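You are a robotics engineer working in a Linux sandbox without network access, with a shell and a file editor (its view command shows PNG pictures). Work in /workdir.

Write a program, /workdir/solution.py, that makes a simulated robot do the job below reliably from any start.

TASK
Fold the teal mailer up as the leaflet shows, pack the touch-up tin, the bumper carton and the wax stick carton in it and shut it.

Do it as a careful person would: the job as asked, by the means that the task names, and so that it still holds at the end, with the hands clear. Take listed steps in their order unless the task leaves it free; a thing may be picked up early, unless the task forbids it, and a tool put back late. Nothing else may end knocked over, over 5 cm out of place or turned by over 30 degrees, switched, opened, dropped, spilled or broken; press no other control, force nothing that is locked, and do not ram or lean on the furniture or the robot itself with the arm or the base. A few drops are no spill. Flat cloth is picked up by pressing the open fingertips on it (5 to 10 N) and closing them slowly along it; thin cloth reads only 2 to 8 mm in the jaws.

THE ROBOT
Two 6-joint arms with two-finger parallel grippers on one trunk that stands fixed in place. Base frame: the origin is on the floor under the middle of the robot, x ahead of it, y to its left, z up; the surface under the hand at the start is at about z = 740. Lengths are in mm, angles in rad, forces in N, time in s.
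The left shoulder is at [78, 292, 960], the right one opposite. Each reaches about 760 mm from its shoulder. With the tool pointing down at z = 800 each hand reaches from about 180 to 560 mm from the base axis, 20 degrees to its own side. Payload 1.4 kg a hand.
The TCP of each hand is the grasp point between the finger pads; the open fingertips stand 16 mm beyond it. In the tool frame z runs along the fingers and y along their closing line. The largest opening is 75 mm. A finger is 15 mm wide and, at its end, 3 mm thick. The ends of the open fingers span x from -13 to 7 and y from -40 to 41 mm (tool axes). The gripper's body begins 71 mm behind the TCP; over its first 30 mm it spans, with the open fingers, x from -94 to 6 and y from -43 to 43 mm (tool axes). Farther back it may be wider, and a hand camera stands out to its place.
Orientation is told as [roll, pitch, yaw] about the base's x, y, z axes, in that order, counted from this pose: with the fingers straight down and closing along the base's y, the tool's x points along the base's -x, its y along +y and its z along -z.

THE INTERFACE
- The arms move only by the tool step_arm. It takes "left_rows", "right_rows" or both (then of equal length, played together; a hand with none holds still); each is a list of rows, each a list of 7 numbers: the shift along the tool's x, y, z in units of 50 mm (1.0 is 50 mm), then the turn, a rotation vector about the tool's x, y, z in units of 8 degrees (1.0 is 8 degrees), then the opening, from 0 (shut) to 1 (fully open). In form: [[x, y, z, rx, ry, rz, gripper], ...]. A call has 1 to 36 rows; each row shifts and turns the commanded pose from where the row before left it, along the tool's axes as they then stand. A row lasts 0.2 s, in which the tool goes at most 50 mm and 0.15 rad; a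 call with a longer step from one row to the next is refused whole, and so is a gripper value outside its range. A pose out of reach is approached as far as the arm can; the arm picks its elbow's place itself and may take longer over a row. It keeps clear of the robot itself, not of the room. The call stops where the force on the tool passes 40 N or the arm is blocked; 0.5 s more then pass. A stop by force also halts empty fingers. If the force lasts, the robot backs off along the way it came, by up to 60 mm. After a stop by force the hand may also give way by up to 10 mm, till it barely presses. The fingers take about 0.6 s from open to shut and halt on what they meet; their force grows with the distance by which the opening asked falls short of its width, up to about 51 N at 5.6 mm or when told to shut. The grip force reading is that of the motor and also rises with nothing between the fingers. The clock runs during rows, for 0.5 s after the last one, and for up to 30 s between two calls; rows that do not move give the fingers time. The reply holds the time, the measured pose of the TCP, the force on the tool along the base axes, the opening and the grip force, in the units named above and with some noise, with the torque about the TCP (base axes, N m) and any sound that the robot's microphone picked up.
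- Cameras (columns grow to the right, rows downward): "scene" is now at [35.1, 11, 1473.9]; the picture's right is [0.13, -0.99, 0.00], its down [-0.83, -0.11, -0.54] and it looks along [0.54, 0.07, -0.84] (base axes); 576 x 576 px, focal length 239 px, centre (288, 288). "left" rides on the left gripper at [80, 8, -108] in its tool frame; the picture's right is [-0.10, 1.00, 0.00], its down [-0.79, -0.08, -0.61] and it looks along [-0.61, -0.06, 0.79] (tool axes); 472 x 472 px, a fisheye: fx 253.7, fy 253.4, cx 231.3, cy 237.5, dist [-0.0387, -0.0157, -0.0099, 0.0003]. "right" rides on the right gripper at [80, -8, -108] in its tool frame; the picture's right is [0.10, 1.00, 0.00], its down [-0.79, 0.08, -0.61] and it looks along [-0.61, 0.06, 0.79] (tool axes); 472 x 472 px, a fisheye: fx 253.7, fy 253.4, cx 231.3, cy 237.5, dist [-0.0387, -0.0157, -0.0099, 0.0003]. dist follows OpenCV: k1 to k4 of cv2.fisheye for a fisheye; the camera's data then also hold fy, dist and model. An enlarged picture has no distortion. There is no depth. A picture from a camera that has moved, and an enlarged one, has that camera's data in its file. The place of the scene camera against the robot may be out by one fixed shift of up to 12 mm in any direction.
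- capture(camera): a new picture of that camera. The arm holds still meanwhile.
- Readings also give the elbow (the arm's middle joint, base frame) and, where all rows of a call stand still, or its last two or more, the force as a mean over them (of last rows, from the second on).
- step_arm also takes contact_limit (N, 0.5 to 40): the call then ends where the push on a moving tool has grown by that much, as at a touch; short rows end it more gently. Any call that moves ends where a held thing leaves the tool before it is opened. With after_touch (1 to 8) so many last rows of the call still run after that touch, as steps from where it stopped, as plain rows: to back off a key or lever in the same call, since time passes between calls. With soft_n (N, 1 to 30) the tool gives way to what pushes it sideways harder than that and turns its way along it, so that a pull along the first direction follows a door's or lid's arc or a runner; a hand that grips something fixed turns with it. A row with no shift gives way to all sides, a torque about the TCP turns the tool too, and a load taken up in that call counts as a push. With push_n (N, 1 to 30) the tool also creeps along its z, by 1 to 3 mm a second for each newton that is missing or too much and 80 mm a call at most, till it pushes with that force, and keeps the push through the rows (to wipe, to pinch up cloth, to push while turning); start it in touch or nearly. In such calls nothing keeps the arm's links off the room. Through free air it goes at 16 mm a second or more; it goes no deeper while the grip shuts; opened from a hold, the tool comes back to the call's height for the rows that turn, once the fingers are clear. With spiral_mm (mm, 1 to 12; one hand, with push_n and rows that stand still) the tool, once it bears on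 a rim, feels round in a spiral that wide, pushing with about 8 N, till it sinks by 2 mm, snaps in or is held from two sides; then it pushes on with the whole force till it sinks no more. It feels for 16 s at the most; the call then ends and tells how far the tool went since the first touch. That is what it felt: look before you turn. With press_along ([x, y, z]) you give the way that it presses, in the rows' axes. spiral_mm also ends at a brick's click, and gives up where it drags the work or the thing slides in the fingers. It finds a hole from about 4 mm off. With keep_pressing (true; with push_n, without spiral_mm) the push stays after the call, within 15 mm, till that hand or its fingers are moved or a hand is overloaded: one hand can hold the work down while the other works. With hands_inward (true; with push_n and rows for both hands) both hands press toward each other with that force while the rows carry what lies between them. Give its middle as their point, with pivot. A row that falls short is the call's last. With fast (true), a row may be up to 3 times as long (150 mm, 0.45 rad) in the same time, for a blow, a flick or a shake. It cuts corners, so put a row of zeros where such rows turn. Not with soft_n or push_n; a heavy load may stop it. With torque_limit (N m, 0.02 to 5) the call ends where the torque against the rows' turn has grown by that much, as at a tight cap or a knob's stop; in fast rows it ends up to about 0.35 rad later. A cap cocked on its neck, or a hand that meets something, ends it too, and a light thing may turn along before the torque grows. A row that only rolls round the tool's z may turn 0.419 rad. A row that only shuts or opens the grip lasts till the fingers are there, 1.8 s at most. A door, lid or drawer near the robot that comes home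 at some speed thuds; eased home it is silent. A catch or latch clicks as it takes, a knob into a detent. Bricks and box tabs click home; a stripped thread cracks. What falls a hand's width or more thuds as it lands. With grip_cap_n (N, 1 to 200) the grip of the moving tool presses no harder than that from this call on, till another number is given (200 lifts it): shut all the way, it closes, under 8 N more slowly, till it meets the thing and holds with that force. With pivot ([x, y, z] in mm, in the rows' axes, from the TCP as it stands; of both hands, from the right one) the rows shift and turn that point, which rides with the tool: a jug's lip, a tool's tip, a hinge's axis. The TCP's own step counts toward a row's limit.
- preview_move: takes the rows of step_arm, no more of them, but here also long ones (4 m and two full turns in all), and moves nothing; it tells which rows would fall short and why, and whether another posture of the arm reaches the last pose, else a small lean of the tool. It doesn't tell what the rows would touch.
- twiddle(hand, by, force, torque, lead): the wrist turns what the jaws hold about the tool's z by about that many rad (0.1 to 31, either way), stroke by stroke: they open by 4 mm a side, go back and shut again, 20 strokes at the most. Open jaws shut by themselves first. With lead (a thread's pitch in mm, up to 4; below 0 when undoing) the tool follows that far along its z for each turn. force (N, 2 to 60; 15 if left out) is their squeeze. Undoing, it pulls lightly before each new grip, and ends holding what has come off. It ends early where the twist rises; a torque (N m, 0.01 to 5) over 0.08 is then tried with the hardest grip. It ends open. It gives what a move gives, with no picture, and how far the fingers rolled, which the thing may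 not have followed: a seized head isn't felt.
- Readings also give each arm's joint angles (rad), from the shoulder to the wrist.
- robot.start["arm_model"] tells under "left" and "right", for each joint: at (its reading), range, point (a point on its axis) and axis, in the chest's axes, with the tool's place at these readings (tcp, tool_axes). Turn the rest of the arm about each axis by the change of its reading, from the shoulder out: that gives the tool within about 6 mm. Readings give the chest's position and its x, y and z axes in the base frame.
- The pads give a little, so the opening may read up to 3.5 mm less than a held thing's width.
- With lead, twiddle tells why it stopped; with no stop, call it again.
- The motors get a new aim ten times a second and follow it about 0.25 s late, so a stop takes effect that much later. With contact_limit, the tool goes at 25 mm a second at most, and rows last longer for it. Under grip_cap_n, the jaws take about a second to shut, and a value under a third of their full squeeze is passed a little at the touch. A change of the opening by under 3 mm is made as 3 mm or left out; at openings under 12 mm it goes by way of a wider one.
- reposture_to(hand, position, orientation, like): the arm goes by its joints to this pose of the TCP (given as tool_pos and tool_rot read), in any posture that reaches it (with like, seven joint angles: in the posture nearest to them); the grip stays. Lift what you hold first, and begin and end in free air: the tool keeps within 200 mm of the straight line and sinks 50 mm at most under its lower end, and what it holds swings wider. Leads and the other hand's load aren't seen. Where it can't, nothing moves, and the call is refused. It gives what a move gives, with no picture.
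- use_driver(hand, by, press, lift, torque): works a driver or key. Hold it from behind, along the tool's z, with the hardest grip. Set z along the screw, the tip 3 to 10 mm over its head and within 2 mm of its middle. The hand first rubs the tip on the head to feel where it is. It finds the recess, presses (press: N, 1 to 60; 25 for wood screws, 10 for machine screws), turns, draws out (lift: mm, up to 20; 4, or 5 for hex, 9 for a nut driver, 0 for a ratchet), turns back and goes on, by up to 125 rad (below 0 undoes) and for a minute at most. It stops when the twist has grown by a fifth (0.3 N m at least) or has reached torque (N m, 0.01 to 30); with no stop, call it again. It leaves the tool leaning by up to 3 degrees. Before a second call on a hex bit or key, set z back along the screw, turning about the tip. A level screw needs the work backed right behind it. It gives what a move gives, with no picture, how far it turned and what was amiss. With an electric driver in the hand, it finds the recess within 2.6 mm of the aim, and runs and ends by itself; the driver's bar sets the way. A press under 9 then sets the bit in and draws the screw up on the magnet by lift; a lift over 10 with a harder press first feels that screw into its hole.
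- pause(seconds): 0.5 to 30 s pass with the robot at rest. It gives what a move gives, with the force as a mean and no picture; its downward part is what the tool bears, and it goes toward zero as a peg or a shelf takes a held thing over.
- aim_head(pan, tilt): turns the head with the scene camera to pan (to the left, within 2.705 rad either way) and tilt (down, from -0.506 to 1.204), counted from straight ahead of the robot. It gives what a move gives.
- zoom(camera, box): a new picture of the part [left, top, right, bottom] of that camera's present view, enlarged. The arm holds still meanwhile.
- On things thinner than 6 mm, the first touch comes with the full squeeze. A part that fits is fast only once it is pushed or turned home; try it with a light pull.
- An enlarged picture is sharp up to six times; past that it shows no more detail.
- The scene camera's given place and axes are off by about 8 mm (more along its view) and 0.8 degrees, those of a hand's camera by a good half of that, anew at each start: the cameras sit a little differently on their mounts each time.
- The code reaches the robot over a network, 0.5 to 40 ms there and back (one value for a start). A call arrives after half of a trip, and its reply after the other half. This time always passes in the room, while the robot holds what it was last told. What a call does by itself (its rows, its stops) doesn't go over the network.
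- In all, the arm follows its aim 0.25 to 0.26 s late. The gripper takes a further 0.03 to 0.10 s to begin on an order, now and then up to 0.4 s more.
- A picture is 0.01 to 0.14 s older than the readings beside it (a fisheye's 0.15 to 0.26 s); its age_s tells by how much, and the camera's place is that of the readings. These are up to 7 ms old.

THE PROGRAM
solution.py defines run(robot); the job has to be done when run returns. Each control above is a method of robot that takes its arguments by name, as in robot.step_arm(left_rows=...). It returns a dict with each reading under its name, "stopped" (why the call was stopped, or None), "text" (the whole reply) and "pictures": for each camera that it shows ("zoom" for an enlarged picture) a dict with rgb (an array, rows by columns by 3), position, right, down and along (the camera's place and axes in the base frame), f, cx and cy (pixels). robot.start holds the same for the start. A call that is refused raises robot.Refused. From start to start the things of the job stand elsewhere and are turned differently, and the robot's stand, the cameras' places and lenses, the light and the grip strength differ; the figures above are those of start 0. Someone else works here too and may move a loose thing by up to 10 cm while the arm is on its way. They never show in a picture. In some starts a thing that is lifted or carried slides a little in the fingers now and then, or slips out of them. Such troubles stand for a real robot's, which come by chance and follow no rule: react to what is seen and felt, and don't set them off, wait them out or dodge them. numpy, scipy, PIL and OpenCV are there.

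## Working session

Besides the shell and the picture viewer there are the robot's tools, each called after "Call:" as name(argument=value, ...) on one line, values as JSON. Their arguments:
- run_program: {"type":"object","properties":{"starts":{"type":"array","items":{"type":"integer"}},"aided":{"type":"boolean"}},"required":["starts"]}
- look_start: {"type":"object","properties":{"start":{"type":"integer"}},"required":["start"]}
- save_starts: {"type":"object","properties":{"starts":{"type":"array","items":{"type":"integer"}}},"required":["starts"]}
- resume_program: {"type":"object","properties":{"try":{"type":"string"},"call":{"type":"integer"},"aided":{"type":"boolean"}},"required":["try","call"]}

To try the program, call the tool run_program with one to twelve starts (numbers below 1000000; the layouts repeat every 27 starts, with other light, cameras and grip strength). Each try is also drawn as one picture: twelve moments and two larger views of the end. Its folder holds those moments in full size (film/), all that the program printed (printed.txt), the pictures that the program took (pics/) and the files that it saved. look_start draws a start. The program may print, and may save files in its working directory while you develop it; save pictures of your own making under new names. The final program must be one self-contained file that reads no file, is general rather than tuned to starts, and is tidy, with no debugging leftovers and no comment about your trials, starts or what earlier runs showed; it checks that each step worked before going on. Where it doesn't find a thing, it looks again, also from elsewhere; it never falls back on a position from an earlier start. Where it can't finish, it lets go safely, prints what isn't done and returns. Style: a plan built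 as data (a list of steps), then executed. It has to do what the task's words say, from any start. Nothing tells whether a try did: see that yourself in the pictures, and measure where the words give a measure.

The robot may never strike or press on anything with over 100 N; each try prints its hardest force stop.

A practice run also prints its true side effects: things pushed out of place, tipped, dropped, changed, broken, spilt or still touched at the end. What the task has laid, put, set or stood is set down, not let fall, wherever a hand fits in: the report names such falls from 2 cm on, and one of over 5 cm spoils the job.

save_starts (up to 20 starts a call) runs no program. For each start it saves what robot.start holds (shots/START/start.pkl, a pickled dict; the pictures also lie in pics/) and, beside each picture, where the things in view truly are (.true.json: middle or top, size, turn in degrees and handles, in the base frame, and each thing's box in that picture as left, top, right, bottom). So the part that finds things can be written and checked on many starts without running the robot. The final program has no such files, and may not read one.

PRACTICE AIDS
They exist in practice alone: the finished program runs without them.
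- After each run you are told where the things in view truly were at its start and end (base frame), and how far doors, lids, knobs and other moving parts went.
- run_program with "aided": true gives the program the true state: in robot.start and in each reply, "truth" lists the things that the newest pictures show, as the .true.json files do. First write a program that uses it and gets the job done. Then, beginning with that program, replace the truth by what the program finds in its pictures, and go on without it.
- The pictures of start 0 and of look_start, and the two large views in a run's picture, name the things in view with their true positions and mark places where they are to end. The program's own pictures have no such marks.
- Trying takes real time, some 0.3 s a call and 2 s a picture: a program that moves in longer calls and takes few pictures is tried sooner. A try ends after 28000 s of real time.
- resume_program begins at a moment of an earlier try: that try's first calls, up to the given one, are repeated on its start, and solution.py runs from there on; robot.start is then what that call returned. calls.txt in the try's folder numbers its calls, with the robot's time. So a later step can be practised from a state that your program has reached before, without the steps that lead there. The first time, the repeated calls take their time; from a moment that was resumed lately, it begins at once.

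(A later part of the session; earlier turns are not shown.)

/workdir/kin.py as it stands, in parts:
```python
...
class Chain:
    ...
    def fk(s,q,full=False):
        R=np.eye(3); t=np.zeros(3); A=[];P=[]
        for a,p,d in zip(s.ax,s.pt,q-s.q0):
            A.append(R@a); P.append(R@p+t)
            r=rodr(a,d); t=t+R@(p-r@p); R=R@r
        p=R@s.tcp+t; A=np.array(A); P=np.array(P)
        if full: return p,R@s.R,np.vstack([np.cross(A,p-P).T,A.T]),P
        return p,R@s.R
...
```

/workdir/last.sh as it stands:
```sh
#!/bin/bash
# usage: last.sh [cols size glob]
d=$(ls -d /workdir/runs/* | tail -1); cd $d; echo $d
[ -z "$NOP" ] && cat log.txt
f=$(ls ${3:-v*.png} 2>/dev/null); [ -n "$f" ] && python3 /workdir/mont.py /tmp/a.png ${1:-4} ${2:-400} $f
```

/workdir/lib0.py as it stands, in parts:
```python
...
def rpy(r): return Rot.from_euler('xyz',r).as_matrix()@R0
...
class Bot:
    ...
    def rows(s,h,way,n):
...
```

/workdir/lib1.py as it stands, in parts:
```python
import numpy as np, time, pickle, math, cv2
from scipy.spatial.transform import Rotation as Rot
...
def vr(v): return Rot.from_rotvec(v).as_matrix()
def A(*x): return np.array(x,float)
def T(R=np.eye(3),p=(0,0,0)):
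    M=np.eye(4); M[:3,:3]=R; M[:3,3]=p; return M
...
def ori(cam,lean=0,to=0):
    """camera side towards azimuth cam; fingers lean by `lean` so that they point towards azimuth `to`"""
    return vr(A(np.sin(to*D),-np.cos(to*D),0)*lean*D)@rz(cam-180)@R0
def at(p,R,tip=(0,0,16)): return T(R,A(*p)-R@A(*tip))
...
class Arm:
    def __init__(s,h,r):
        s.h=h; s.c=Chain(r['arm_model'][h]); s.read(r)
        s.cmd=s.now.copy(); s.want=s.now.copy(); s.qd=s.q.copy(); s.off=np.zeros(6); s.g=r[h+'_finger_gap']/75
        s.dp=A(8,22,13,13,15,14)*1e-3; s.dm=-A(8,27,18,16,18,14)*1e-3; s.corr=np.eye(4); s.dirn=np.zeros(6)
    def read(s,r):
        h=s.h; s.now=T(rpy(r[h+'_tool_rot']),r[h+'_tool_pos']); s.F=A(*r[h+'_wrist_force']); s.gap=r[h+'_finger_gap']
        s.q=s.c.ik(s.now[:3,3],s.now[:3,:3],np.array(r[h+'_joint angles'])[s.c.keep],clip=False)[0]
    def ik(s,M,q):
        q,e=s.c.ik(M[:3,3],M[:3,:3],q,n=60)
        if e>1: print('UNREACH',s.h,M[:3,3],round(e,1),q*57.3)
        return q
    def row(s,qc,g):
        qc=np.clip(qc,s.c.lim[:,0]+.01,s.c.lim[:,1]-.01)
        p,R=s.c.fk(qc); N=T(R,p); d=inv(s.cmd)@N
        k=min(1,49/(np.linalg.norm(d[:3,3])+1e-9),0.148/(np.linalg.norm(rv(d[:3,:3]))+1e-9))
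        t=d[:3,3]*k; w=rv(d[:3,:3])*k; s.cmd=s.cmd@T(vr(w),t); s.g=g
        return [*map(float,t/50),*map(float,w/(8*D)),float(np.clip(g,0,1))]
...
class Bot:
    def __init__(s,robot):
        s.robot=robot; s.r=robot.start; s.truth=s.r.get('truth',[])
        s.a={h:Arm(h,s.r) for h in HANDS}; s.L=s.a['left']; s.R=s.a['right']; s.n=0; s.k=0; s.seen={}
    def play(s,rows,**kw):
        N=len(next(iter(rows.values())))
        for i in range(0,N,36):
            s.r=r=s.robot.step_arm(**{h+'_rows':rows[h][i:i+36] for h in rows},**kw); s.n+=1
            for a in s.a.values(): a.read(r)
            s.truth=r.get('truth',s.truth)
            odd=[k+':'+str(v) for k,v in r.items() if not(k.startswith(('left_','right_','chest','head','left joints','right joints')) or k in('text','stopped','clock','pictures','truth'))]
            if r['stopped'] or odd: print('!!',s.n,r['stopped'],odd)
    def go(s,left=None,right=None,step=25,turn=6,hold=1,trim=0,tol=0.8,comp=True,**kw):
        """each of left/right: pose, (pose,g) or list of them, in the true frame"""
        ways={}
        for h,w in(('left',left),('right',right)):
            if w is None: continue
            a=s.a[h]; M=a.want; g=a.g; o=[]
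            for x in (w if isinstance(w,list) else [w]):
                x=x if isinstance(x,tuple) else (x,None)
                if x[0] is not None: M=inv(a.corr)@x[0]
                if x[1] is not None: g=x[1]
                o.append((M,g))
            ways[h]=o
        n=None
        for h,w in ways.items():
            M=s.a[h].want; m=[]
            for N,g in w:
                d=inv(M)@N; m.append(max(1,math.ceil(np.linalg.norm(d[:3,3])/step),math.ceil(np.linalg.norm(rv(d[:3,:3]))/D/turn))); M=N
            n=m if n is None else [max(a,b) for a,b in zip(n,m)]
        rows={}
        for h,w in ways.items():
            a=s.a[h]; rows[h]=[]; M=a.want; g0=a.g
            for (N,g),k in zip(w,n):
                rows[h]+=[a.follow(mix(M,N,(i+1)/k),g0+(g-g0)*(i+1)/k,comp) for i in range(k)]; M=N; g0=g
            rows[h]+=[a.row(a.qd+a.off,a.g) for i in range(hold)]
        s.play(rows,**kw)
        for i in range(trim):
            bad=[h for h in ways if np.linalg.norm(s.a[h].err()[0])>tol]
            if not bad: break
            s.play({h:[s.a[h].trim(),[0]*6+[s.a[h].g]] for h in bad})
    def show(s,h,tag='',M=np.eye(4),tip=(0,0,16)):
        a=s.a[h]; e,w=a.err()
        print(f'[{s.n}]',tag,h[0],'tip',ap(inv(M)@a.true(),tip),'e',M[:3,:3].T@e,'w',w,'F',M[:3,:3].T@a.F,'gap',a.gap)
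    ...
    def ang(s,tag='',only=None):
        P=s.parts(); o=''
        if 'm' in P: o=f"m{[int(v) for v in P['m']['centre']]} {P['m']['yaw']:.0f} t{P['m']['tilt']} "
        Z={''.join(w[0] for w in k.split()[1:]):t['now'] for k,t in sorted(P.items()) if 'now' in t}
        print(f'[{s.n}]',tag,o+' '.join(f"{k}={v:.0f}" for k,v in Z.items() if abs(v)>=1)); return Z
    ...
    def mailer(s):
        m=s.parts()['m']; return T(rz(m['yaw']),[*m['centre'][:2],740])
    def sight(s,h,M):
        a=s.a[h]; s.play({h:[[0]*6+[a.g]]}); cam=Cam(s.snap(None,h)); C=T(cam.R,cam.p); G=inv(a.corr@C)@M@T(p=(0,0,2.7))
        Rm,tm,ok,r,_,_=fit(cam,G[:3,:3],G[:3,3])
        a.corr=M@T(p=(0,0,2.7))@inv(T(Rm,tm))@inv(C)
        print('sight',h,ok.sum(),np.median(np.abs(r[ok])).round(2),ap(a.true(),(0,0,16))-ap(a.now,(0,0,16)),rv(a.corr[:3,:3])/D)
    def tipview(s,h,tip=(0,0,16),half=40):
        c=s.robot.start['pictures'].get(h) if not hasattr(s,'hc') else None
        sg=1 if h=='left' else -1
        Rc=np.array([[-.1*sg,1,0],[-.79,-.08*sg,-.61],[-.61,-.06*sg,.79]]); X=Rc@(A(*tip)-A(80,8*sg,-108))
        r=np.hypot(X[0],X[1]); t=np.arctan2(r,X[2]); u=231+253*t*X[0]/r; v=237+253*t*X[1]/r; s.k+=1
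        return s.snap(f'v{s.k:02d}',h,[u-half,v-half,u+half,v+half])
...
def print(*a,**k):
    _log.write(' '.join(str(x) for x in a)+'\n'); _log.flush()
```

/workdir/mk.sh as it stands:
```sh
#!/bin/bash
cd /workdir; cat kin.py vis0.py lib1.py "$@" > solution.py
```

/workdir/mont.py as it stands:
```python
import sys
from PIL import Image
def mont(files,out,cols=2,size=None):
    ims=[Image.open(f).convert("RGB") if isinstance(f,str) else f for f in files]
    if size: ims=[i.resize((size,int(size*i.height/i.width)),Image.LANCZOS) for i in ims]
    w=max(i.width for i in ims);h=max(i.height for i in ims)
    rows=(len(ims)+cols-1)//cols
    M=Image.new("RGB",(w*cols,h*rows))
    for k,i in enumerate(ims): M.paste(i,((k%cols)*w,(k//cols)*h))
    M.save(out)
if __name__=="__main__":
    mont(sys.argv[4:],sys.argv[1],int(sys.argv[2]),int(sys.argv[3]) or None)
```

Call:
run_program(starts=[0], aided=true)

```text
start 0: the program ran to its end; ended at 6 s after 7 calls; force stops 0; side effects: none; picture: runs/009_start0/film.png
truly, at the start (base frame, mm): teal mailer middle [440.0, 57.0, 741.0], turned -71.0 degrees; touch-up tin middle [645.0, 437.0, 751.0], turned 155.0 degrees; teal mailer inside top [444.0, 58.0, 743.0], turned -71.0 degrees; bumper carton middle [640.0, -152.0, 750.0], turned 142.0 degrees; wax stick carton middle [466.0, -243.0, 749.0], turned 179.0 degrees; teal mailer right front ear middle [397.0, -91.0, 741.0], turned to -0.0 degrees (shut 90.0, open 0.0); teal mailer front wall middle [355.0, 26.0, 741.0], turned to 0.0 degrees (shut 90.0, open 0.0); teal mailer left front ear middle [314.0, 145.0, 741.0], turned to -0.0 degrees (shut 90.0, open 0.0); teal mailer right outer wall middle [486.0, -74.0, 741.0], turned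 to -0.0 degrees (shut 90.0, open 0.0); teal mailer right wall top middle [498.0, -109.0, 741.0], turned to 0.0 degrees (shut 90.0, open 0.0); teal mailer left wall top middle [382.0, 222.0, 741.0], turned to 0.0 degrees (shut 90.0, open 0.0); teal mailer left outer wall middle [394.0, 187.0, 741.0], turned to -0.0 degrees (shut 90.0, open 0.0); teal mailer left inner wall middle [369.0, 258.0, 741.0], turned to 0.0 degrees (shut 90.0, open 0.0); teal mailer right inner wall middle [511.0, -144.0, 741.0], turned to 0.0 degrees (shut 90.0, open 0.0); teal mailer left back ear middle [483.0, 204.0, 741.0], turned to 0.0 degrees (shut 90.0, open 0.0); teal mailer right back ear middle [566.0, -32.0, 741.0], turned to 0.0 degrees (shut 90.0, open 0.0)
truly, at the end (base frame, mm): teal mailer middle [440.0, 57.0, 741.0], turned -71.0 degrees; touch-up tin middle [645.0, 437.0, 751.0], turned 155.0 degrees; teal mailer inside top [444.0, 58.0, 743.0], turned -71.0 degrees; bumper carton middle [640.0, -152.0, 750.0], turned 142.0 degrees; wax stick carton middle [466.0, -243.0, 749.0], turned 179.0 degrees; teal mailer left front ear middle [314.0, 145.0, 741.0], turned to -0.0 degrees (shut 90.0, open 0.0); teal mailer right front ear middle [397.0, -91.0, 741.0], turned to -0.0 degrees (shut 90.0, open 0.0); teal mailer left outer wall middle [394.0, 187.0, 741.0], turned to -0.0 degrees (shut 90.0, open 0.0); teal mailer front wall middle [355.0, 26.0, 741.0], turned to 0.0 degrees (shut 90.0, open 0.0); teal mailer left wall top middle [382.0, 222.0, 741.0], turned to 0.0 degrees (shut 90.0, open 0.0); teal mailer left inner wall middle [369.0, 258.0, 741.0], turned to 0.0 degrees (shut 90.0, open 0.0); teal mailer right outer wall middle [486.0, -74.0, 741.0], turned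 to -0.0 degrees (shut 90.0, open 0.0); teal mailer right wall top middle [498.0, -109.0, 741.0], turned to 0.0 degrees (shut 90.0, open 0.0); teal mailer left back ear middle [483.0, 204.0, 741.0], turned to 0.0 degrees (shut 90.0, open 0.0); teal mailer right inner wall middle [511.0, -144.0, 741.0], turned to 0.0 degrees (shut 90.0, open 0.0); teal mailer back wall middle [526.0, 87.0, 741.0], turned to -0.0 degrees (shut 90.0, open 0.0)
truly, parts that move: teal mailer right front ear turns from 90 (shut) to 0 (open) degrees: -0 at the start, -0 to -0 on the way, -0 at the end; teal mailer front wall turns from 90 (shut) to 0 (open) degrees: 0 at the start, 0 to 0 on the way, 0 at the end; teal mailer left front ear turns from 90 (shut) to 0 (open) degrees: -0 at the start, -0 to -0 on the way, -0 at the end; teal mailer right outer wall turns from 90 (shut) to 0 (open) degrees: -0 at the start, -0 to -0 on the way, -0 at the end; teal mailer right wall top turns from 90 (shut) to 0 (open) degrees: 0 at the start, 0 to 0 on the way, 0 at the end; teal mailer left wall top turns from 90 (shut) to 0 (open) degrees: 0 at the start, 0 to 0 on the way, 0 at the end; teal mailer left outer wall turns from 90 (shut) to 0 (open) degrees: -0 at the start, -0 to -0 on the way, -0 at the end; teal mailer left inner wall turns from 90 (shut) to 0 (open) degrees: 0 at the start, 0 to 0 on the way, 0 at the end
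```

```bash
cd /workdir; ./last.sh 5 300 | grep -v "^left_\|^chest\|^head" | cut -c1-1200
```

```text
/workdir/runs/009_start0
{'stopped': None, 'text': 'every row is in reach', 'every row is in reach': '', 'truth': [{'name': 'teal mailer', 'centre': [440.0, 57.0, 741.0], 'size': [206.0, 113.0, 3.0], 'yaw': -71.0, 'tilt': 0, 'foot_top_z': [740.0, 743.0]}, {'name': 'touch-up tin', 'centre': [645.0, 437.0, 751.0], 'size': [54.0, 54.0, 22.0], 'yaw': 155.0, 'tilt': 0, 'foot_top_z': [740.0, 762.0]}, {'name': 'teal mailer inside', 'top': [444.0, 58.0, 743.0], 'size': [162.0, 86.0], 'yaw': -71.0}, {'name': 'bumper carton', 'centre': [640.0, -152.0, 750.0], 'size': [70.0, 45.0, 20.0], 'yaw': 142.0, 'tilt': 0, 'foot_top_z': [740.0, 760.0]}, {'name': 'wax stick carton', 'centre': [466.0, -243.0, 749.0], 'size': [80.0, 28.0, 19.0], 'yaw': 179.0, 'tilt': 0, 'foot_top_z': [740.0, 759.0]}, {'name': 'teal mailer left front ear', 'centre': [314.0, 145.0, 741.0], 'handles': [[311.0, 164.0, 741.0]], 'moves': 'turns', 'axis': [0.94, 0.33, 0.0], 'pivot': [320.0, 120.0, 741.0], 'now': -0.0, 'shut_open': [90.0, 0.0]}, {'name': 'teal mailer right front ear', 'centre': [397.0, -91.0, 741.0], 'handles': [[407.0, -108.0, 741.0]], 'moves': 'turns', 'axis': [-0.94, -0.33, 0.0], 'pivot': [387.0, -68.0, 741.0], 'now': -0.0, 'shut_open'
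[ 348.  -121.4  866.1]
{'stopped': None, 'text': 'right hand would fall short: row 10, 11, 12, 13, 14, 15, 16, 17, 18, 19, 20, 21, 22, 23, 24, 25, 26, 27, 28, 29, 30 (row 10: the arm would meet the other arm; short by 9.0 mm and 0.0 rad; no clear posture reaches the last pose from here)', 'right hand would fall short': 'row 10, 11, 12, 13, 14, 15, 16, 17, 18, 19, 20, 21, 22, 23, 24, 25, 26, 27, 28, 29, 30 (row 10: the arm would meet the other arm; short by 9.0 mm and 0.0 rad; no clear posture reaches the last pose from here)', 'truth': [{'name': 'teal mailer', 'centre': [440.0, 57.0, 741.0], 'size': [206.0, 113.0, 3.0], 'yaw': -71.0, 'tilt': 0, 'foot_top_z': [740.0, 743.0]}, {'name': 'touch-up tin', 'centre': [645.0, 437.0, 751.0], 'size': [54.0, 54.0, 22.0], 'yaw': 155.0, 'tilt': 0, 'foot_top_z': [740.0, 762.0]}, {'name': 'teal mailer inside', 'top': [444.0, 58.0, 743.0], 'size': [162.0, 86.0], 'yaw': -71.0}, {'name': 'bumper carton', 'centre': [640.0, -152.0, 750.0], 'size': [70.0, 45.0, 20.0], 'yaw': 142.0, 'tilt': 0, 'foot_top_z': [740.0, 760.0]}, {'name': 'wax stick carton', 'centre': [466.0, -243.0, 749.0], 'size': [80.0, 28.0, 19.0], 'yaw': 179.0, 'tilt': 0, 'foot_top_z': [740.0, 759.0]}, {'name':
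{'stopped': None, 'text': 'right hand would fall short: row 1 (row 1: the arm would meet the other arm; short by 207.0 mm and 0.0 rad; no clear posture reaches the last pose from here)', 'right hand would fall short': 'row 1 (row 1: the arm would meet the other arm; short by 207.0 mm and 0.0 rad; no clear posture reaches the last pose from here)', 'truth': [{'name': 'teal mailer', 'centre': [440.0, 57.0, 741.0], 'size': [206.0, 113.0, 3.0], 'yaw': -71.0, 'tilt': 0, 'foot_top_z': [740.0, 743.0]}, {'name': 'touch-up tin', 'centre': [645.0, 437.0, 751.0], 'size': [54.0, 54.0, 22.0], 'yaw': 155.0, 'tilt': 0, 'foot_top_z': [740.0, 762.0]}, {'name': 'teal mailer inside', 'top': [444.0, 58.0, 743.0], 'size': [162.0, 86.0], 'yaw': -71.0}, {'name': 'bumper carton', 'centre': [640.0, -152.0, 750.0], 'size': [70.0, 45.0, 20.0], 'yaw': 142.0, 'tilt': 0, 'foot_top_z': [740.0, 760.0]}, {'name': 'wax stick carton', 'centre': [466.0, -243.0, 749.0], 'size': [80.0, 28.0, 19.0], 'yaw': 179.0, 'tilt': 0, 'foot_top_z': [740.0, 759.0]}, {'name': 'teal mailer left front ear', 'centre': [314.0, 145.0, 741.0], 'handles': [[311.0, 164.0, 741.0]], 'moves': 'turns', 'axis': [0.94, 0.33, 0.0], 'pivot': [320.0
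{'stopped': None, 'text': 'right hand would fall short: row 1 (row 1: joint 4 at its end (1 is at the shoulder); short by 256.0 mm and 0.0 rad; no clear posture reaches the last pose from here)', 'right hand would fall short': 'row 1 (row 1: joint 4 at its end (1 is at the shoulder); short by 256.0 mm and 0.0 rad; no clear posture reaches the last pose from here)', 'truth': [{'name': 'teal mailer', 'centre': [440.0, 57.0, 741.0], 'size': [206.0, 113.0, 3.0], 'yaw': -71.0, 'tilt': 0, 'foot_top_z': [740.0, 743.0]}, {'name': 'touch-up tin', 'centre': [645.0, 437.0, 751.0], 'size': [54.0, 54.0, 22.0], 'yaw': 155.0, 'tilt': 0, 'foot_top_z': [740.0, 762.0]}, {'name': 'teal mailer inside', 'top': [444.0, 58.0, 743.0], 'size': [162.0, 86.0], 'yaw': -71.0}, {'name': 'bumper carton', 'centre': [640.0, -152.0, 750.0], 'size': [70.0, 45.0, 20.0], 'yaw': 142.0, 'tilt': 0, 'foot_top_z': [740.0, 760.0]}, {'name': 'wax stick carton', 'centre': [466.0, -243.0, 749.0], 'size': [80.0, 28.0, 19.0], 'yaw': 179.0, 'tilt': 0, 'foot_top_z': [740.0, 759.0]}, {'name': 'teal mailer left front ear', 'centre': [314.0, 145.0, 741.0], 'handles': [[311.0, 164.0, 741.0]], 'moves': 'turns', 'axis': [0.94, 0.33, 0.0
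clock: 4.7
right_tool_pos: [350.7, -34.9, 871.3]
right_tool_rot: [0.007, 0.003, 0.016]
right_wrist_force: [-6.0, -6.0, -1.6]
right_torque: [0.0, -0.1, 0.03]
right_finger_gap: 0.0
right_gripper_force: 39.4
right_joint angles: [0.668, 0.658, 0.0, 1.384, 1.098, 1.562, 0.653]
right_elbow: [202.1, -188.2, 1168.9]
right hand out of reach, approached as far as the arm can: row 10 (row 10: the arm would meet the other arm; short by 9.0 mm and 0.0 rad)
right joints allow a turn about the tool's z of: [1.396, 0.0]
clock: 5.6
right_tool_pos: [347.0, -120.3, 874.6]
right_tool_rot: [-0.015, 0.033, -0.03]
right_wrist_force: [4.7, 1.8, 1.4]
right_torque: [0.0, 0.06, -0.09]
right_finger_gap: 0.0
right_gripper_force: 39.1
right_joint angles: [0.492, 0.496, 0.0, 1.635, 1.047, 1.567, 0.522]
right_elbow: [188.1, -231.0, 1192.0
```

```bash
cd /workdir; python3 - <<'E'
s=open('lib1.py').read()
old=s[s.index("    def play(s,rows,**kw):"):s.index("    def go(s,left")]
new='''    def play(s,rows,**kw):
        N=len(next(iter(rows.values())))
        for i in range(0,N,36):
            part={h:rows[h][i:i+36] for h in rows}
            s.r=r=s.robot.step_arm(**{h+'_rows':part[h] for h in rows},**kw); s.n+=1
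            for a in s.a.values(): a.read(r)
            s.truth=r.get('truth',s.truth)
            odd=[k+':'+str(v) for k,v in r.items() if not(k.startswith(('left_','right_','chest','head','left joints','right joints','stop')) or k in('text','clock','pictures','truth'))]
            if r['stopped'] or odd: print('!!',s.n,r['stopped'] or '',[o[:160] for o in odd])
            short={h:re.search(r'row (\\d+):.*?short by ([\\d.]+) mm and ([\\d.]+) rad',r.get(h+' hand out of reach, approached as far as the arm can','')) for h in rows}
            last=min([int(m[1]) for m in short.values() if m]+[99])
            for h in rows:
                a=s.a[h]
                for k,x in enumerate(part[h][:last]):
                    t=A(*x[:3])*50; w=A(*x[3:6])*8*D; f=1
                    if short[h] and k==last-1:
                        f=1-(float(short[h][2])/np.linalg.norm(t) if np.linalg.norm(t)>100*np.linalg.norm(w) else float(short[h][3])/(np.linalg.norm(w)+1e-9))
                    a.sent=a.sent@T(vr(w*max(f,0)),t*max(f,0))
                if r['stopped']: a.sent=a.now.copy()
            if last<99 or r['stopped']:
                for h in rows:
                    a=s.a[h]; a.cmd=a.sent.copy(); a.want=a.now.copy(); a.qd=a.q.copy(); a.off=a.ik(a.cmd,a.q)-a.q
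                s.fault=True; return False
        return True
'''
s=s.replace(old,new).replace("import numpy as np, time,","import numpy as np, re, time,").replace("s.cmd=s.now.copy(); s.want","s.cmd=s.now.copy(); s.sent=s.now.copy(); s.want")
s=s.replace("        s.play(rows,**kw)\n","        if not s.play(rows,**kw): return False\n")
open('lib1.py','w').write(s)
E
cat > e3.py <<'E'
def run(robot):
    b=Bot(robot); M=b.mailer()
    RL=ori(260,25,0); RR=ori(0,30,90); tip=(0,37.5,16)
    b.go(left=(M@at((-80,20,40),RL),0),right=(M@at((80,-140,25),RR,tip),1),trim=3)
    for h in HANDS: b.sight(h,M)
    b.go(left=M@at((-80,20,-20),RL),step=10); b.show('left','press',M)
    for lean in (8,20,35,50):
        RR=ori(0,lean,90)
        b.go(right=M@at((80,-135,10),RR,tip),trim=2); b.sight('right',M)
        b.go(right=M@at((80,-131,-2),RR,tip),step=4); b.show('right',lean,M,tip)
        b.go(right=M@at((80,-110,-1),RR,tip),step=4); b.show('right','push',M,tip); b.ang()
        b.tipview('right',tip,25)
        for z in (2,5,10):
            b.go(right=M@at((80,-110,z),RR,tip),step=1.); b.show('right',z,M,tip); z=b.ang()
        b.tipview('right',tip,25)
        b.go(right=M@at((80,-140,12),RR,tip),step=5); b.ang('released')
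E
./mk.sh e3.py
```

```text
(no output)
```

Call:
run_program(starts=[0], aided=true)

```text
start 0: the program ran to its end; ended at 72 s after 61 calls; force stops 1, the hardest at 40 N; side effects: kit box is still touched; picture: runs/010_start0/film.png
truly, at the start (base frame, mm): teal mailer middle [440.0, 57.0, 741.0], turned -71.0 degrees; touch-up tin middle [645.0, 437.0, 751.0], turned 155.0 degrees; teal mailer inside top [444.0, 58.0, 743.0], turned -71.0 degrees; bumper carton middle [640.0, -152.0, 750.0], turned 142.0 degrees; wax stick carton middle [466.0, -243.0, 749.0], turned 179.0 degrees; teal mailer right front ear middle [397.0, -91.0, 741.0], turned to -0.0 degrees (shut 90.0, open 0.0); teal mailer front wall middle [355.0, 26.0, 741.0], turned to 0.0 degrees (shut 90.0, open 0.0); teal mailer left front ear middle [314.0, 145.0, 741.0], turned to -0.0 degrees (shut 90.0, open 0.0); teal mailer right outer wall middle [486.0, -74.0, 741.0], turned to -0.0 degrees (shut 90.0, open 0.0); teal mailer right wall top middle [498.0, -109.0, 741.0], turned to 0.0 degrees (shut 90.0, open 0.0); teal mailer left wall top middle [382.0, 222.0, 741.0], turned to 0.0 degrees (shut 90.0, open 0.0); teal mailer left outer wall middle [394.0, 187.0, 741.0], turned to -0.0 degrees (shut 90.0, open 0.0); teal mailer left inner wall middle [369.0, 258.0, 741.0], turned to 0.0 degrees (shut 90.0, open 0.0); teal mailer right inner wall middle [511.0, -144.0, 741.0], turned to 0.0 degrees (shut 90.0, open 0.0); teal mailer left back ear middle [483.0, 204.0, 741.0], turned to 0.0 degrees (shut 90.0, open 0.0); teal mailer right back ear middle [566.0, -32.0, 741.0], turned to 0.0 degrees (shut 90.0, open 0.0)
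truly, at the end (base frame, mm): teal mailer middle [457.0, 48.0, 741.0], turned -64.0 degrees; touch-up tin middle [645.0, 437.0, 751.0], turned 155.0 degrees; teal mailer inside top [460.0, 49.0, 743.0], turned -64.0 degrees; bumper carton middle [646.0, -150.0, 750.0], turned 136.0 degrees; wax stick carton middle [466.0, -243.0, 749.0], turned 179.0 degrees; teal mailer left outer wall middle [397.0, 172.0, 742.0], turned to 0.0 degrees (shut 90.0, open 0.0); teal mailer left back ear middle [483.0, 199.0, 742.0], turned to 0.0 degrees (shut 90.0, open 0.0); teal mailer right front ear middle [431.0, -104.0, 742.0], turned to 0.0 degrees (shut 90.0, open 0.0); teal mailer left wall top middle [380.0, 206.0, 742.0], turned to -0.0 degrees (shut 90.0, open 0.0); teal mailer front wall middle [375.0, 8.0, 741.0], turned to 0.0 degrees (shut 90.0, open 0.0); teal mailer left front ear middle [322.0, 121.0, 742.0], turned to 0.0 degrees (shut 90.0, open 0.0); teal mailer back wall middle [539.0, 87.0, 741.0], turned to 0.0 degrees (shut 90.0, open 0.0); teal mailer left inner wall middle [364.0, 239.0, 742.0], turned to -0.0 degrees (shut 90.0, open 0.0); teal mailer right outer wall middle [517.0, -77.0, 742.0], turned to 0.0 degrees (shut 90.0, open 0.0); teal mailer left lid wing middle [568.0, 232.0, 742.0], turned to 0.0 degrees (shut 90.0, open 0.0); teal mailer right wall top middle [533.0, -111.0, 742.0], turned to -0.0 degrees (shut 90.0, open 0.0)
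truly, parts that move: teal mailer right front ear turns from 90 (shut) to 0 (open) degrees: -0 at the start, -0 to -0 on the way, 0 at the end; teal mailer front wall turns from 90 (shut) to 0 (open) degrees: 0 at the start, 0 to 0.1 on the way, 0 at the end; teal mailer left front ear turns from 90 (shut) to 0 (open) degrees: -0 at the start, -0 to -0 on the way, 0 at the end; teal mailer right outer wall turns from 90 (shut) to 0 (open) degrees: -0 at the start, -0 to -0 on the way, 0 at the end; teal mailer right wall top turns from 90 (shut) to 0 (open) degrees: 0 at the start, 0 to 0 on the way, -0 at the end; teal mailer left wall top turns from 90 (shut) to 0 (open) degrees: 0 at the start, 0 to 0 on the way, -0 at the end; teal mailer left outer wall turns from 90 (shut) to 0 (open) degrees: -0 at the start, -0 to -0 on the way, 0 at the end; teal mailer left inner wall turns from 90 (shut) to 0 (open) degrees: 0 at the start, 0 to 0 on the way, -0 at the end
```

```bash
cd /workdir; ./last.sh 4 300 | grep -v "t0 $"
```

```text
/workdir/runs/010_start0
sight left 176 0.16 [ 2.   3.3 -3. ] [ 1.9  0.3 -2.2]
sight right 192 0.15 [ 2.1  0.2 -0.3] [-2.5 -1.5  1. ]
[9] press l tip [-73.9  17.1   1.2] e [ 5.5 -2.5 21.4] w [-2.4  0.7 -0.2] F [-0.6 -0.3  6.3] gap 0.0
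sight right 111 0.13 [-3.7  9.9 -2.7] [-2.  -1.5  1.1]
[15] 8 r tip [  80.7 -129.5   -1.9] e [0.6 1.5 0.1] w [-0.  -0.1  0.3] F [ 1.2 -5.8  2.5] gap 75.0
[16] push r tip [  83.2 -119.6   -1.5] e [ 2.9 -9.5 -1.6] w [-1.2  1.5  0.1] F [ 1.8 -8.1  1.5] gap 75.0
[18] 2 r tip [  82.8 -117.9    1.1] e [ 2.5 -7.9 -1.9] w [-1.   1.4  0.1] F [-1.4  0.9 -3.8] gap 75.0
[19] 5 r tip [  82.6 -116.3    3.6] e [ 2.3 -6.2 -2.3] w [-0.7  1.2  0.2] F [-1.1  0.4 -2.8] gap 75.0
[20] 10 r tip [  81.6 -112.6    8.7] e [ 1.3 -2.6 -1.7] w [-0.2  0.5  0.3] F [-0.9  0.1 -2.9] gap 75.0
sight right 180 0.14 [-10.5  10.9  -2.2] [-2.6 -1.4 -1.5]
[28] 20 r tip [  79.6 -132.2   -2.6] e [-0.5 -1.2 -0.8] w [-0.1  0.3  0.2] F [ 1.8 -4.6  3.2] gap 75.0
[29] push r tip [  80.6 -128.6   -2.4] e [  0.8 -17.9  -3.6] w [-1.6  3.3  0.3] F [ 0.4 -9.1  5.5] gap 75.0
[31] 2 r tip [  81.5 -122.4   -0.5] e [  1.5 -11.8  -4.1] w [-0.8  2.5  0.3] F [-0.1 -3.7 -3. ] gap 75.0
[32] 5 r tip [  80.7 -120.     1.2] e [ 0.6 -9.5 -5.3] w [-0.6  2.3  0.3] F [-0.3 -2.2 -2.2] gap 75.0
[33] 10 r tip [  78.6 -113.7    7.5] e [-1.7 -3.5 -3.1] w [0.1 1.3 0.6] F [-1.3 -0.8 -4.3] gap 75.0
sight right 190 0.13 [-15.5  13.3  -1.4] [-2.8 -1.3 -3. ]
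[41] 35 r tip [  80.3 -132.8   -2.1] e [ 0.3 -1.6 -0.4] w [-0.2  0.5  0.1] F [ 0.3 -6.8  6.9] gap 75.0
[42] push r tip [  81.1 -132.2   -2.3] e [  1.3 -20.7  -3.6] w [-2.8  3.5  0.7] F [  0.6 -14.7  14.2] gap 75.0
[44] 2 r tip [  79.1 -107.8    9.1] e [-0.6  2.2  7.1] w [0.3 0.3 0.2] F [-0.9 -1.7  0.5] gap 75.0
[45] 5 r tip [  79.  -107.2    9.5] e [-0.8  2.8  4.5] w [0.3 0.1 0.2] F [-0.8  0.7 -1.6] gap 75.0
[46] 10 r tip [  79.  -106.    11.8] e [-1.   3.8  2. ] w [ 0.5 -0.1  0.2] F [-0.6  0.1 -4.4] gap 75.0
sight right 205 0.13 [-16.8  15.6   0.5] [-3.2 -1.5 -3.2]
[54] 50 r tip [  79.7 -131.    -0.6] e [-0.6  0.2  1.3] w [-0.5  0.3  0.4] F [ 1.2 -7.1  8.9] gap 75.0
!! 55 stopped in row 6 (right hand): the force on the tool passed its limit at 40 N (the readings are from after the stop); the commanded pose is now the measured one []
[55] push r tip [  78.6 -124.9   -0.3] e [0. 0. 0.] w [0. 0. 0.] F [-0.2 -5.8  6.3] gap 75.0
[57] 2 r tip [  82.8 -113.     1.4] e [ 2.9 -2.6 -0.9] w [-0.3  0.4 -0.3] F [ 0.9 -5.1  5.1] gap 75.0
[58] 5 r tip [  80.8 -111.6    4.6] e [ 1.2 -1.4 -0.6] w [ 0.4  0.4 -0.1] F [-0.7 -0.1 -4.9] gap 75.0
[59] 10 r tip [  79.1 -109.    11.6] e [-0.4  0.8  1.8] w [ 1.  -0.1 -0.1] F [-1.8  2.  -5.1] gap 75.0
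```

View /tmp/a.png

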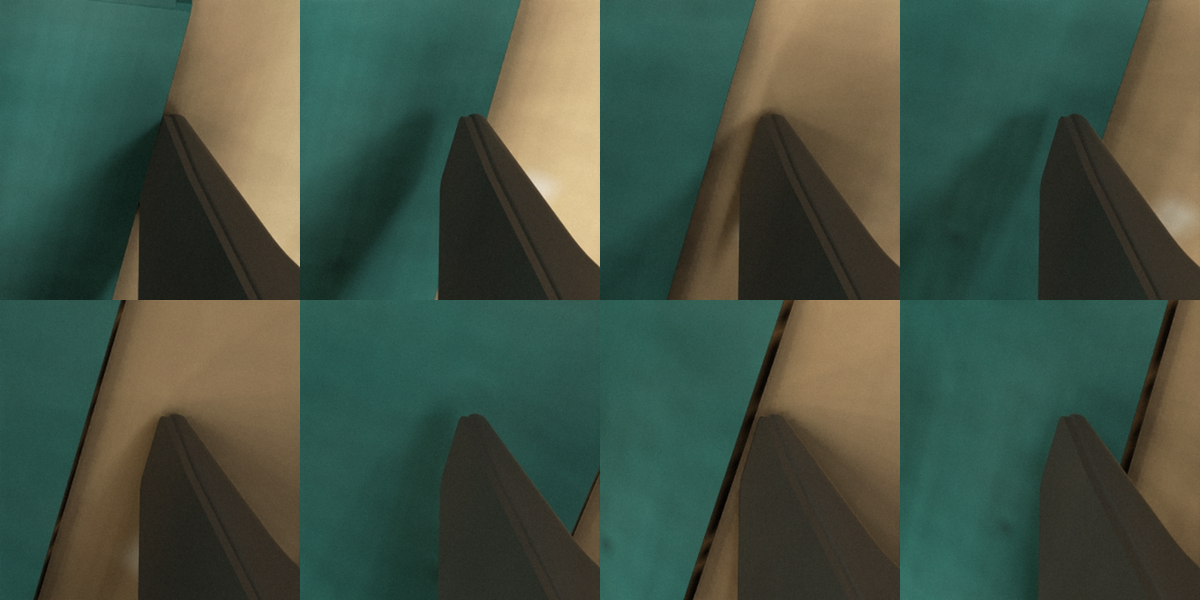

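```bash
cd /workdir; cat > an4.py <<'E'
from lib0 import *
from kin import *
np.set_printoptions(precision=2,suppress=True,linewidth=160)
st=pickle.load(open('shots/0/start.pkl','rb')); L=pickle.load(open('runs/005_start0/L.pkl','rb'))
C={h:Chain(st['arm_model'][h]) for h in('left','right')}
X=[];Y=[]
for h,(cp,cR),r in L[50:]:
    c=C[h]; q=np.array(r[h+'_joint angles'])[c.keep]
    pm=np.array(r[h+'_tool_pos']); Rm=rpy(r[h+'_tool_rot'])
    qc,e=c.ik(cp,cR,q); qm,_=c.ik(pm,Rm,q); J=c.fk(qm,True)[2]
    tau=-(J[:3].T@r[h+'_wrist_force']/1000+J[3:].T@r[h+'_torque'])
    X.append(qc-qm);Y.append(tau)
X=np.array(X);Y=np.array(Y)
for j in range(6):
    p=np.polyfit(X[:,j],Y[:,j],1); print(j,p,np.std(Y[:,j]-np.polyval(p,X[:,j])),np.std(Y[:,j]))
E
python3 an4.py
```

```text
0 [22.76 -0.01] 0.5063708008807449 0.5282950137378596
1 [-14.77  -0.11] 0.6550589794305842 0.7310853695317356
2 [108.01   0.06] 0.8655901338959765 1.781037910863505
3 [-42.23  -0.18] 1.082328924047891 1.270921410477796
4 [-1.54 -0.03] 0.1458598205257639 0.14759454661960325
5 [3.96 0.  ] 0.1396185150705134 0.14906251671639553
```

```bash
cd /workdir; python3 - <<'E'
s=open('lib1.py').read()
s=s.replace("s.dirn=np.zeros(6)","s.load=np.zeros(3); s.K=A(80,80,80,12,10,10); s.tip=A(0,0,16)")
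s=s.replace("""    def row(s,qc,g):
""","""    def row(s,qc,g):
        if s.load.any():
            p,R,J,_=s.c.fk(s.qd,True); qc=qc+(J[:3].T@s.load+J[3:].T@np.cross(R@s.tip,s.load))/1000/s.K
""")
s=s.replace("            s.truth=r.get('truth',s.truth)\n            odd","            s.truth=r.get('truth',s.truth)\n            for a in s.a.values(): s.data.append((a.h,a.q,a.cmd,a.F,r[a.h+'_torque']))\n            odd")
s=s.replace("s.seen={}","s.data=[]")
s=s.replace("    def show(s,h","""    def press(s,n=3,**F):
        rows={h:[] for h in F}
        for h,f in F.items():
            a=s.a[h]; f0=a.load; f=a.corr[:3,:3].T@A(*f)
            for i in range(n): a.load=f0+(f-f0)*(i+1)/n; rows[h].append(a.row(a.qd+a.off,a.g))
            rows[h].append([0]*6+[a.g])
        s.play(rows)
    def show(s,h""")
open('lib1.py','w').write(s)
E
cat > e3.py <<'E'
def run(robot):
    b=Bot(robot); M=b.mailer(); Rm=M[:3,:3]
    RL=ori(260,10,0); RR=ori(0,30,90); tip=(0,37.5,16); b.R.tip=A(*tip)
    RL=ori(270,0,0)
    b.go(left=(M@at((-30,30,40),RL),1),right=(M@at((60,-150,25),RR,tip),1),trim=3)
    for h in HANDS: b.sight(h,M)
    b.go(left=M@at((-30,30,1),RL),step=10); b.show('left','touch',M)
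    for f in (8,16,24): b.press(left=(0,0,-f)); b.show('left',f,M)
    for lean,f in ((25,4),(25,8),(40,4),(40,8)):
        RR=ori(0,lean,90)
        b.go(right=M@at((40,-133,8),RR,tip),trim=2); b.sight('right',M)
        b.go(right=M@at((40,-130,-1.5),RR,tip),step=3); b.show('right',lean,M,tip)
        b.go(right=M@at((40,-124,-1.5),RR,tip),step=3); b.show('right','near',M,tip); b.tipview('right',tip,25)
        b.press(right=Rm@A(0,f,0)); b.show('right','push',M,tip); b.ang()
        b.tipview('right',tip,25)
        for z in (2,5,10):
            b.go(right=M@at((40,-124,z),RR,tip),step=1.); b.show('right',z,M,tip); z=b.ang()
        b.tipview('right',tip,25)
        b.press(right=(0,0,0))
        b.go(right=M@at((40,-140,12),RR,tip),step=5); b.ang('released')
    pickle.dump(b.data,open('data.pkl','wb'))
E
./mk.sh e3.py
```

```text
(no output)
```

Call:
run_program(starts=[0], aided=true)

```text
start 0: the program ran to its end; ended at 78 s after 76 calls; force stops 0; side effects: kit box is still touched; picture: runs/011_start0/film.png
truly, at the start (base frame, mm): teal mailer middle [440.0, 57.0, 741.0], turned -71.0 degrees; touch-up tin middle [645.0, 437.0, 751.0], turned 155.0 degrees; teal mailer inside top [444.0, 58.0, 743.0], turned -71.0 degrees; bumper carton middle [640.0, -152.0, 750.0], turned 142.0 degrees; wax stick carton middle [466.0, -243.0, 749.0], turned 179.0 degrees; teal mailer right front ear middle [397.0, -91.0, 741.0], turned to -0.0 degrees (shut 90.0, open 0.0); teal mailer front wall middle [355.0, 26.0, 741.0], turned to 0.0 degrees (shut 90.0, open 0.0); teal mailer left front ear middle [314.0, 145.0, 741.0], turned to -0.0 degrees (shut 90.0, open 0.0); teal mailer right outer wall middle [486.0, -74.0, 741.0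], turned to -0.0 degrees (shut 90.0, open 0.0); teal mailer right wall top middle [498.0, -109.0, 741.0], turned to 0.0 degrees (shut 90.0, open 0.0); teal mailer left wall top middle [382.0, 222.0, 741.0], turned to 0.0 degrees (shut 90.0, open 0.0); teal mailer left outer wall middle [394.0, 187.0, 741.0], turned to -0.0 degrees (shut 90.0, open 0.0); teal mailer left inner wall middle [369.0, 258.0, 741.0], turned to 0.0 degrees (shut 90.0, open 0.0); teal mailer right inner wall middle [511.0, -144.0, 741.0], turned to 0.0 degrees (shut 90.0, open 0.0); teal mailer left back ear middle [483.0, 204.0, 741.0], turned to 0.0 degrees (shut 90.0, open 0.0); teal mailer right back ear middle [566.0, -32.0, 741.0], turned to 0.0 degrees (shut 90.0, open 0.0)
truly, at the end (base frame, mm): teal mailer middle [441.0, 57.0, 741.0], turned -70.0 degrees; touch-up tin middle [645.0, 437.0, 751.0], turned 155.0 degrees; teal mailer inside top [444.0, 58.0, 743.0], turned -70.0 degrees; bumper carton middle [640.0, -152.0, 750.0], turned 142.0 degrees; wax stick carton middle [466.0, -243.0, 749.0], turned 179.0 degrees; teal mailer front wall middle [355.0, 26.0, 742.0], turned to 0.5 degrees (shut 90.0, open 0.0); teal mailer back wall middle [527.0, 87.0, 741.0], turned to 0.0 degrees (shut 90.0, open 0.0); teal mailer right front ear middle [398.0, -91.0, 742.0], turned to 0.0 degrees (shut 90.0, open 0.0); teal mailer left outer wall middle [394.0, 187.0, 741.0], turned to 0.0 degrees (shut 90.0, open 0.0); teal mailer left back ear middle [483.0, 205.0, 742.0], turned to 0.0 degrees (shut 90.0, open 0.0); teal mailer left wall top middle [381.0, 222.0, 742.0], turned to -0.0 degrees (shut 90.0, open 0.0); teal mailer left front ear middle [314.0, 144.0, 742.0], turned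 to 0.0 degrees (shut 90.0, open 0.0); teal mailer lid middle [611.0, 118.0, 742.0], turned to -0.0 degrees (shut 90.0, open 0.0); teal mailer right outer wall middle [487.0, -73.0, 742.0], turned to 0.1 degrees (shut 90.0, open 0.0); teal mailer right back ear middle [567.0, -31.0, 742.0], turned to 0.0 degrees (shut 90.0, open 0.0); teal mailer left lid wing middle [571.0, 228.0, 741.0], turned to 0.0 degrees (shut 90.0, open 0.0)
truly, parts that move: teal mailer right front ear turns from 90 (shut) to 0 (open) degrees: -0 at the start, -0 to -0 on the way, 0 at the end; teal mailer front wall turns from 90 (shut) to 0 (open) degrees: 0 at the start, 0 to 7 on the way, 0.5 at the end; teal mailer left front ear turns from 90 (shut) to 0 (open) degrees: -0 at the start, -0 to -0 on the way, 0 at the end; teal mailer right outer wall turns from 90 (shut) to 0 (open) degrees: -0 at the start, -0 to 0.1 on the way, 0.1 at the end; teal mailer right wall top turns from 90 (shut) to 0 (open) degrees: 0 at the start, 0 to 0 on the way, -0 at the end; teal mailer left wall top turns from 90 (shut) to 0 (open) degrees: 0 at the start, 0 to 0 on the way, -0 at the end; teal mailer left outer wall turns from 90 (shut) to 0 (open) degrees: -0 at the start, -0 to -0 on the way, 0 at the end; teal mailer left inner wall turns from 90 (shut) to 0 (open) degrees: 0 at the start, 0 to 0 on the way, 0 at the end
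```

```bash
cd /workdir; ./last.sh 6 250 | grep -v "t0 $"
```

```text
/workdir/runs/011_start0
sight left 76 0.1 [ 2.6  4.3 -1.9] [ 1.8  1.  -2.5]
sight right 175 0.12 [ 4.1 -1.7 -0.7] [-2.6 -1.6  0.7]
[9] touch l tip [-26.8  28.6   1.4] e [ 3.3 -1.3  0.5] w [-0.4  0.2 -0.2] F [0.4 1.4 2.2] gap 75.0
[10] 8 l tip [-27.3  28.5  -0.1] e [ 2.8 -1.4 -1. ] w [-0.1  0.1 -0.3] F [ 1.5  3.5 11.1] gap 75.0
[11] 16 l tip [-28.1  28.6  -1.6] e [ 2.  -1.3 -2.6] w [ 0.1  0.1 -0.2] F [ 1.7  2.7 18.5] gap 74.8
[12] 24 l tip [-30.   27.3  -4.4] e [ 0.3 -2.6 -5.4] w [ 0.5  0.4 -0. ] F [ 5.   5.4 26.1] gap 74.6
sight right 158 0.18 [ 1.9 -0.4 -2.8] [-2.6 -1.5  1.3]
[18] 25 r tip [  37.9 -125.9   -0.4] e [-2.   4.   1.4] w [ 0.4 -0.4  0.2] F [ 0.8 -3.7  2.5] gap 75.0
[19] near r tip [  39.5 -125.2   -2.2] e [-0.7 -1.1 -0.7] w [-0.   0.   0.3] F [ 2.9 -6.2  2. ] gap 75.0
[21] push r tip [  40.1 -123.5   -1.7] e [-0.   0.6 -0.3] w [-0.1  0.   0.1] F [ 1.7 -7.9  1.9] gap 75.0
[23] 2 r tip [  39.9 -123.     0.1] e [-0.3  1.  -2. ] w [-0.1  0.   0. ] F [-1.  -4.7 -4.4] gap 75.0
[24] 5 r tip [  40.  -122.7    3.2] e [-0.1  1.3 -1.9] w [-0.1  0.   0. ] F [-1.  -3.5 -4.5] gap 75.0
[24]  m[440, 57, 741] -71 t0 fw=3
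[25] 10 r tip [  38.6 -116.9    8.7] e [-1.6  6.9 -0.8] w [ 0.4 -0.8  0.5] F [-0.6 -1.5 -5.5] gap 74.8
sight right 158 0.15 [ 1.9 -0.2 -3. ] [-2.7 -1.6  1.3]
[34] 25 r tip [  40.5 -129.2   -1.4] e [0.6 0.8 0.1] w [-0.1 -0.2 -0.1] F [ 2.6 -5.9  3. ] gap 75.0
[35] near r tip [  39.6 -124.8   -2.1] e [-0.4 -0.8 -0.7] w [ 0.2  0.4 -0.1] F [ 2.8 -5.1  1.5] gap 75.0
[37] push r tip [  40.2 -122.5   -0.5] e [0.3 1.5 1. ] w [ 0.2  0.  -0.1] F [  3.1 -12.4   1.2] gap 75.0
[37]  m[440, 57, 741] -71 t0 fw=1
[39] 2 r tip [  40.2 -121.9    0.8] e [ 0.3  2.1 -1.2] w [ 0.3 -0.  -0.1] F [-0.8 -7.8 -5.1] gap 75.0
[39]  m[440, 57, 741] -71 t0 fw=2
[40] 5 r tip [  40.2 -121.5    2.5] e [ 0.2  2.4 -2.5] w [ 0.2 -0.1 -0.1] F [-1.5 -7.7 -5.5] gap 75.0
[40]  m[440, 57, 741] -71 t0 fw=3
[41] 10 r tip [  40.1 -121.1    7.5] e [ 0.1  2.8 -2.4] w [ 0.3 -0.2  0. ] F [-1.  -6.5 -6.1] gap 75.0
[41]  m[440, 57, 741] -70 t0 fw=7
sight right 179 0.13 [ 1.5 -0.7 -1.5] [-3.  -1.7  0.6]
[50] 40 r tip [  39.6 -130.4   -1.5] e [-0.4 -0.4 -0.1] w [-0.2  0.2 -0.1] F [ 3.  -5.2  4.2] gap 75.0
[51] near r tip [  39.8 -129.9   -1.5] e [-0.7 -5.5 -0.4] w [-0.7  0.8  0.6] F [ 2.  -7.8  6.9] gap 75.0
[53] push r tip [  40.9 -123.3   -0.8] e [0.8 0.9 0.4] w [-0.3  0.4  0.2] F [ 2.9 -8.4  2.6] gap 75.0
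[55] 2 r tip [  40.9 -122.7    1.5] e [ 0.8  1.4 -0.7] w [-0.2  0.3  0.1] F [-0.7 -4.1 -3.7] gap 75.0
[56] 5 r tip [  30.6 -106.5   15.5] e [-7.9 16.5 12.2] w [ 2.7 -2.   0.2] F [-0.5  0.8 -3.7] gap 75.0
[57] 10 r tip [  28.4 -104.    21.8] e [-9.8 18.8 13.9] w [ 3.5 -2.6  0.3] F [-1.1 -0.4 -4.6] gap 75.0
sight right 174 0.14 [ 1.9 -0.5 -0.2] [-2.9 -1.7  0.8]
[66] 40 r tip [  41.5 -132.1   -0.1] e [ 1.7 -2.1  1.3] w [-0.2  0.1 -0.2] F [ 2.2 -7.1  7.8] gap 75.0
[67] near r tip [  41.2 -130.8   -0.4] e [ 0.4 -6.4  0.6] w [-1.4  0.7  0.6] F [ 2.3 -8.8  8.2] gap 75.0
[69] push r tip [  41.9 -121.8    1. ] e [1.9 2.2 2.4] w [-0.5 -0.1 -0.1] F [ 2.1 -9.9  3.8] gap 75.0
[71] 2 r tip [  41.8 -121.     2.4] e [1.8 2.9 0.3] w [-0.3 -0.2 -0.2] F [ 0.1 -8.1 -4.7] gap 75.0
[72] 5 r tip [ 30.4 -96.6  23.2] e [-7.  25.6 20.6] w [ 3.7 -3.8 -0.6] F [-1.6  0.2 -7. ] gap 74.6
[73] 10 r tip [ 31.2 -95.9  24.1] e [-6.7 26.2 16.5] w [ 3.3 -4.  -0.2] F [-1.8 -0.4 -6.8] gap 74.6
```

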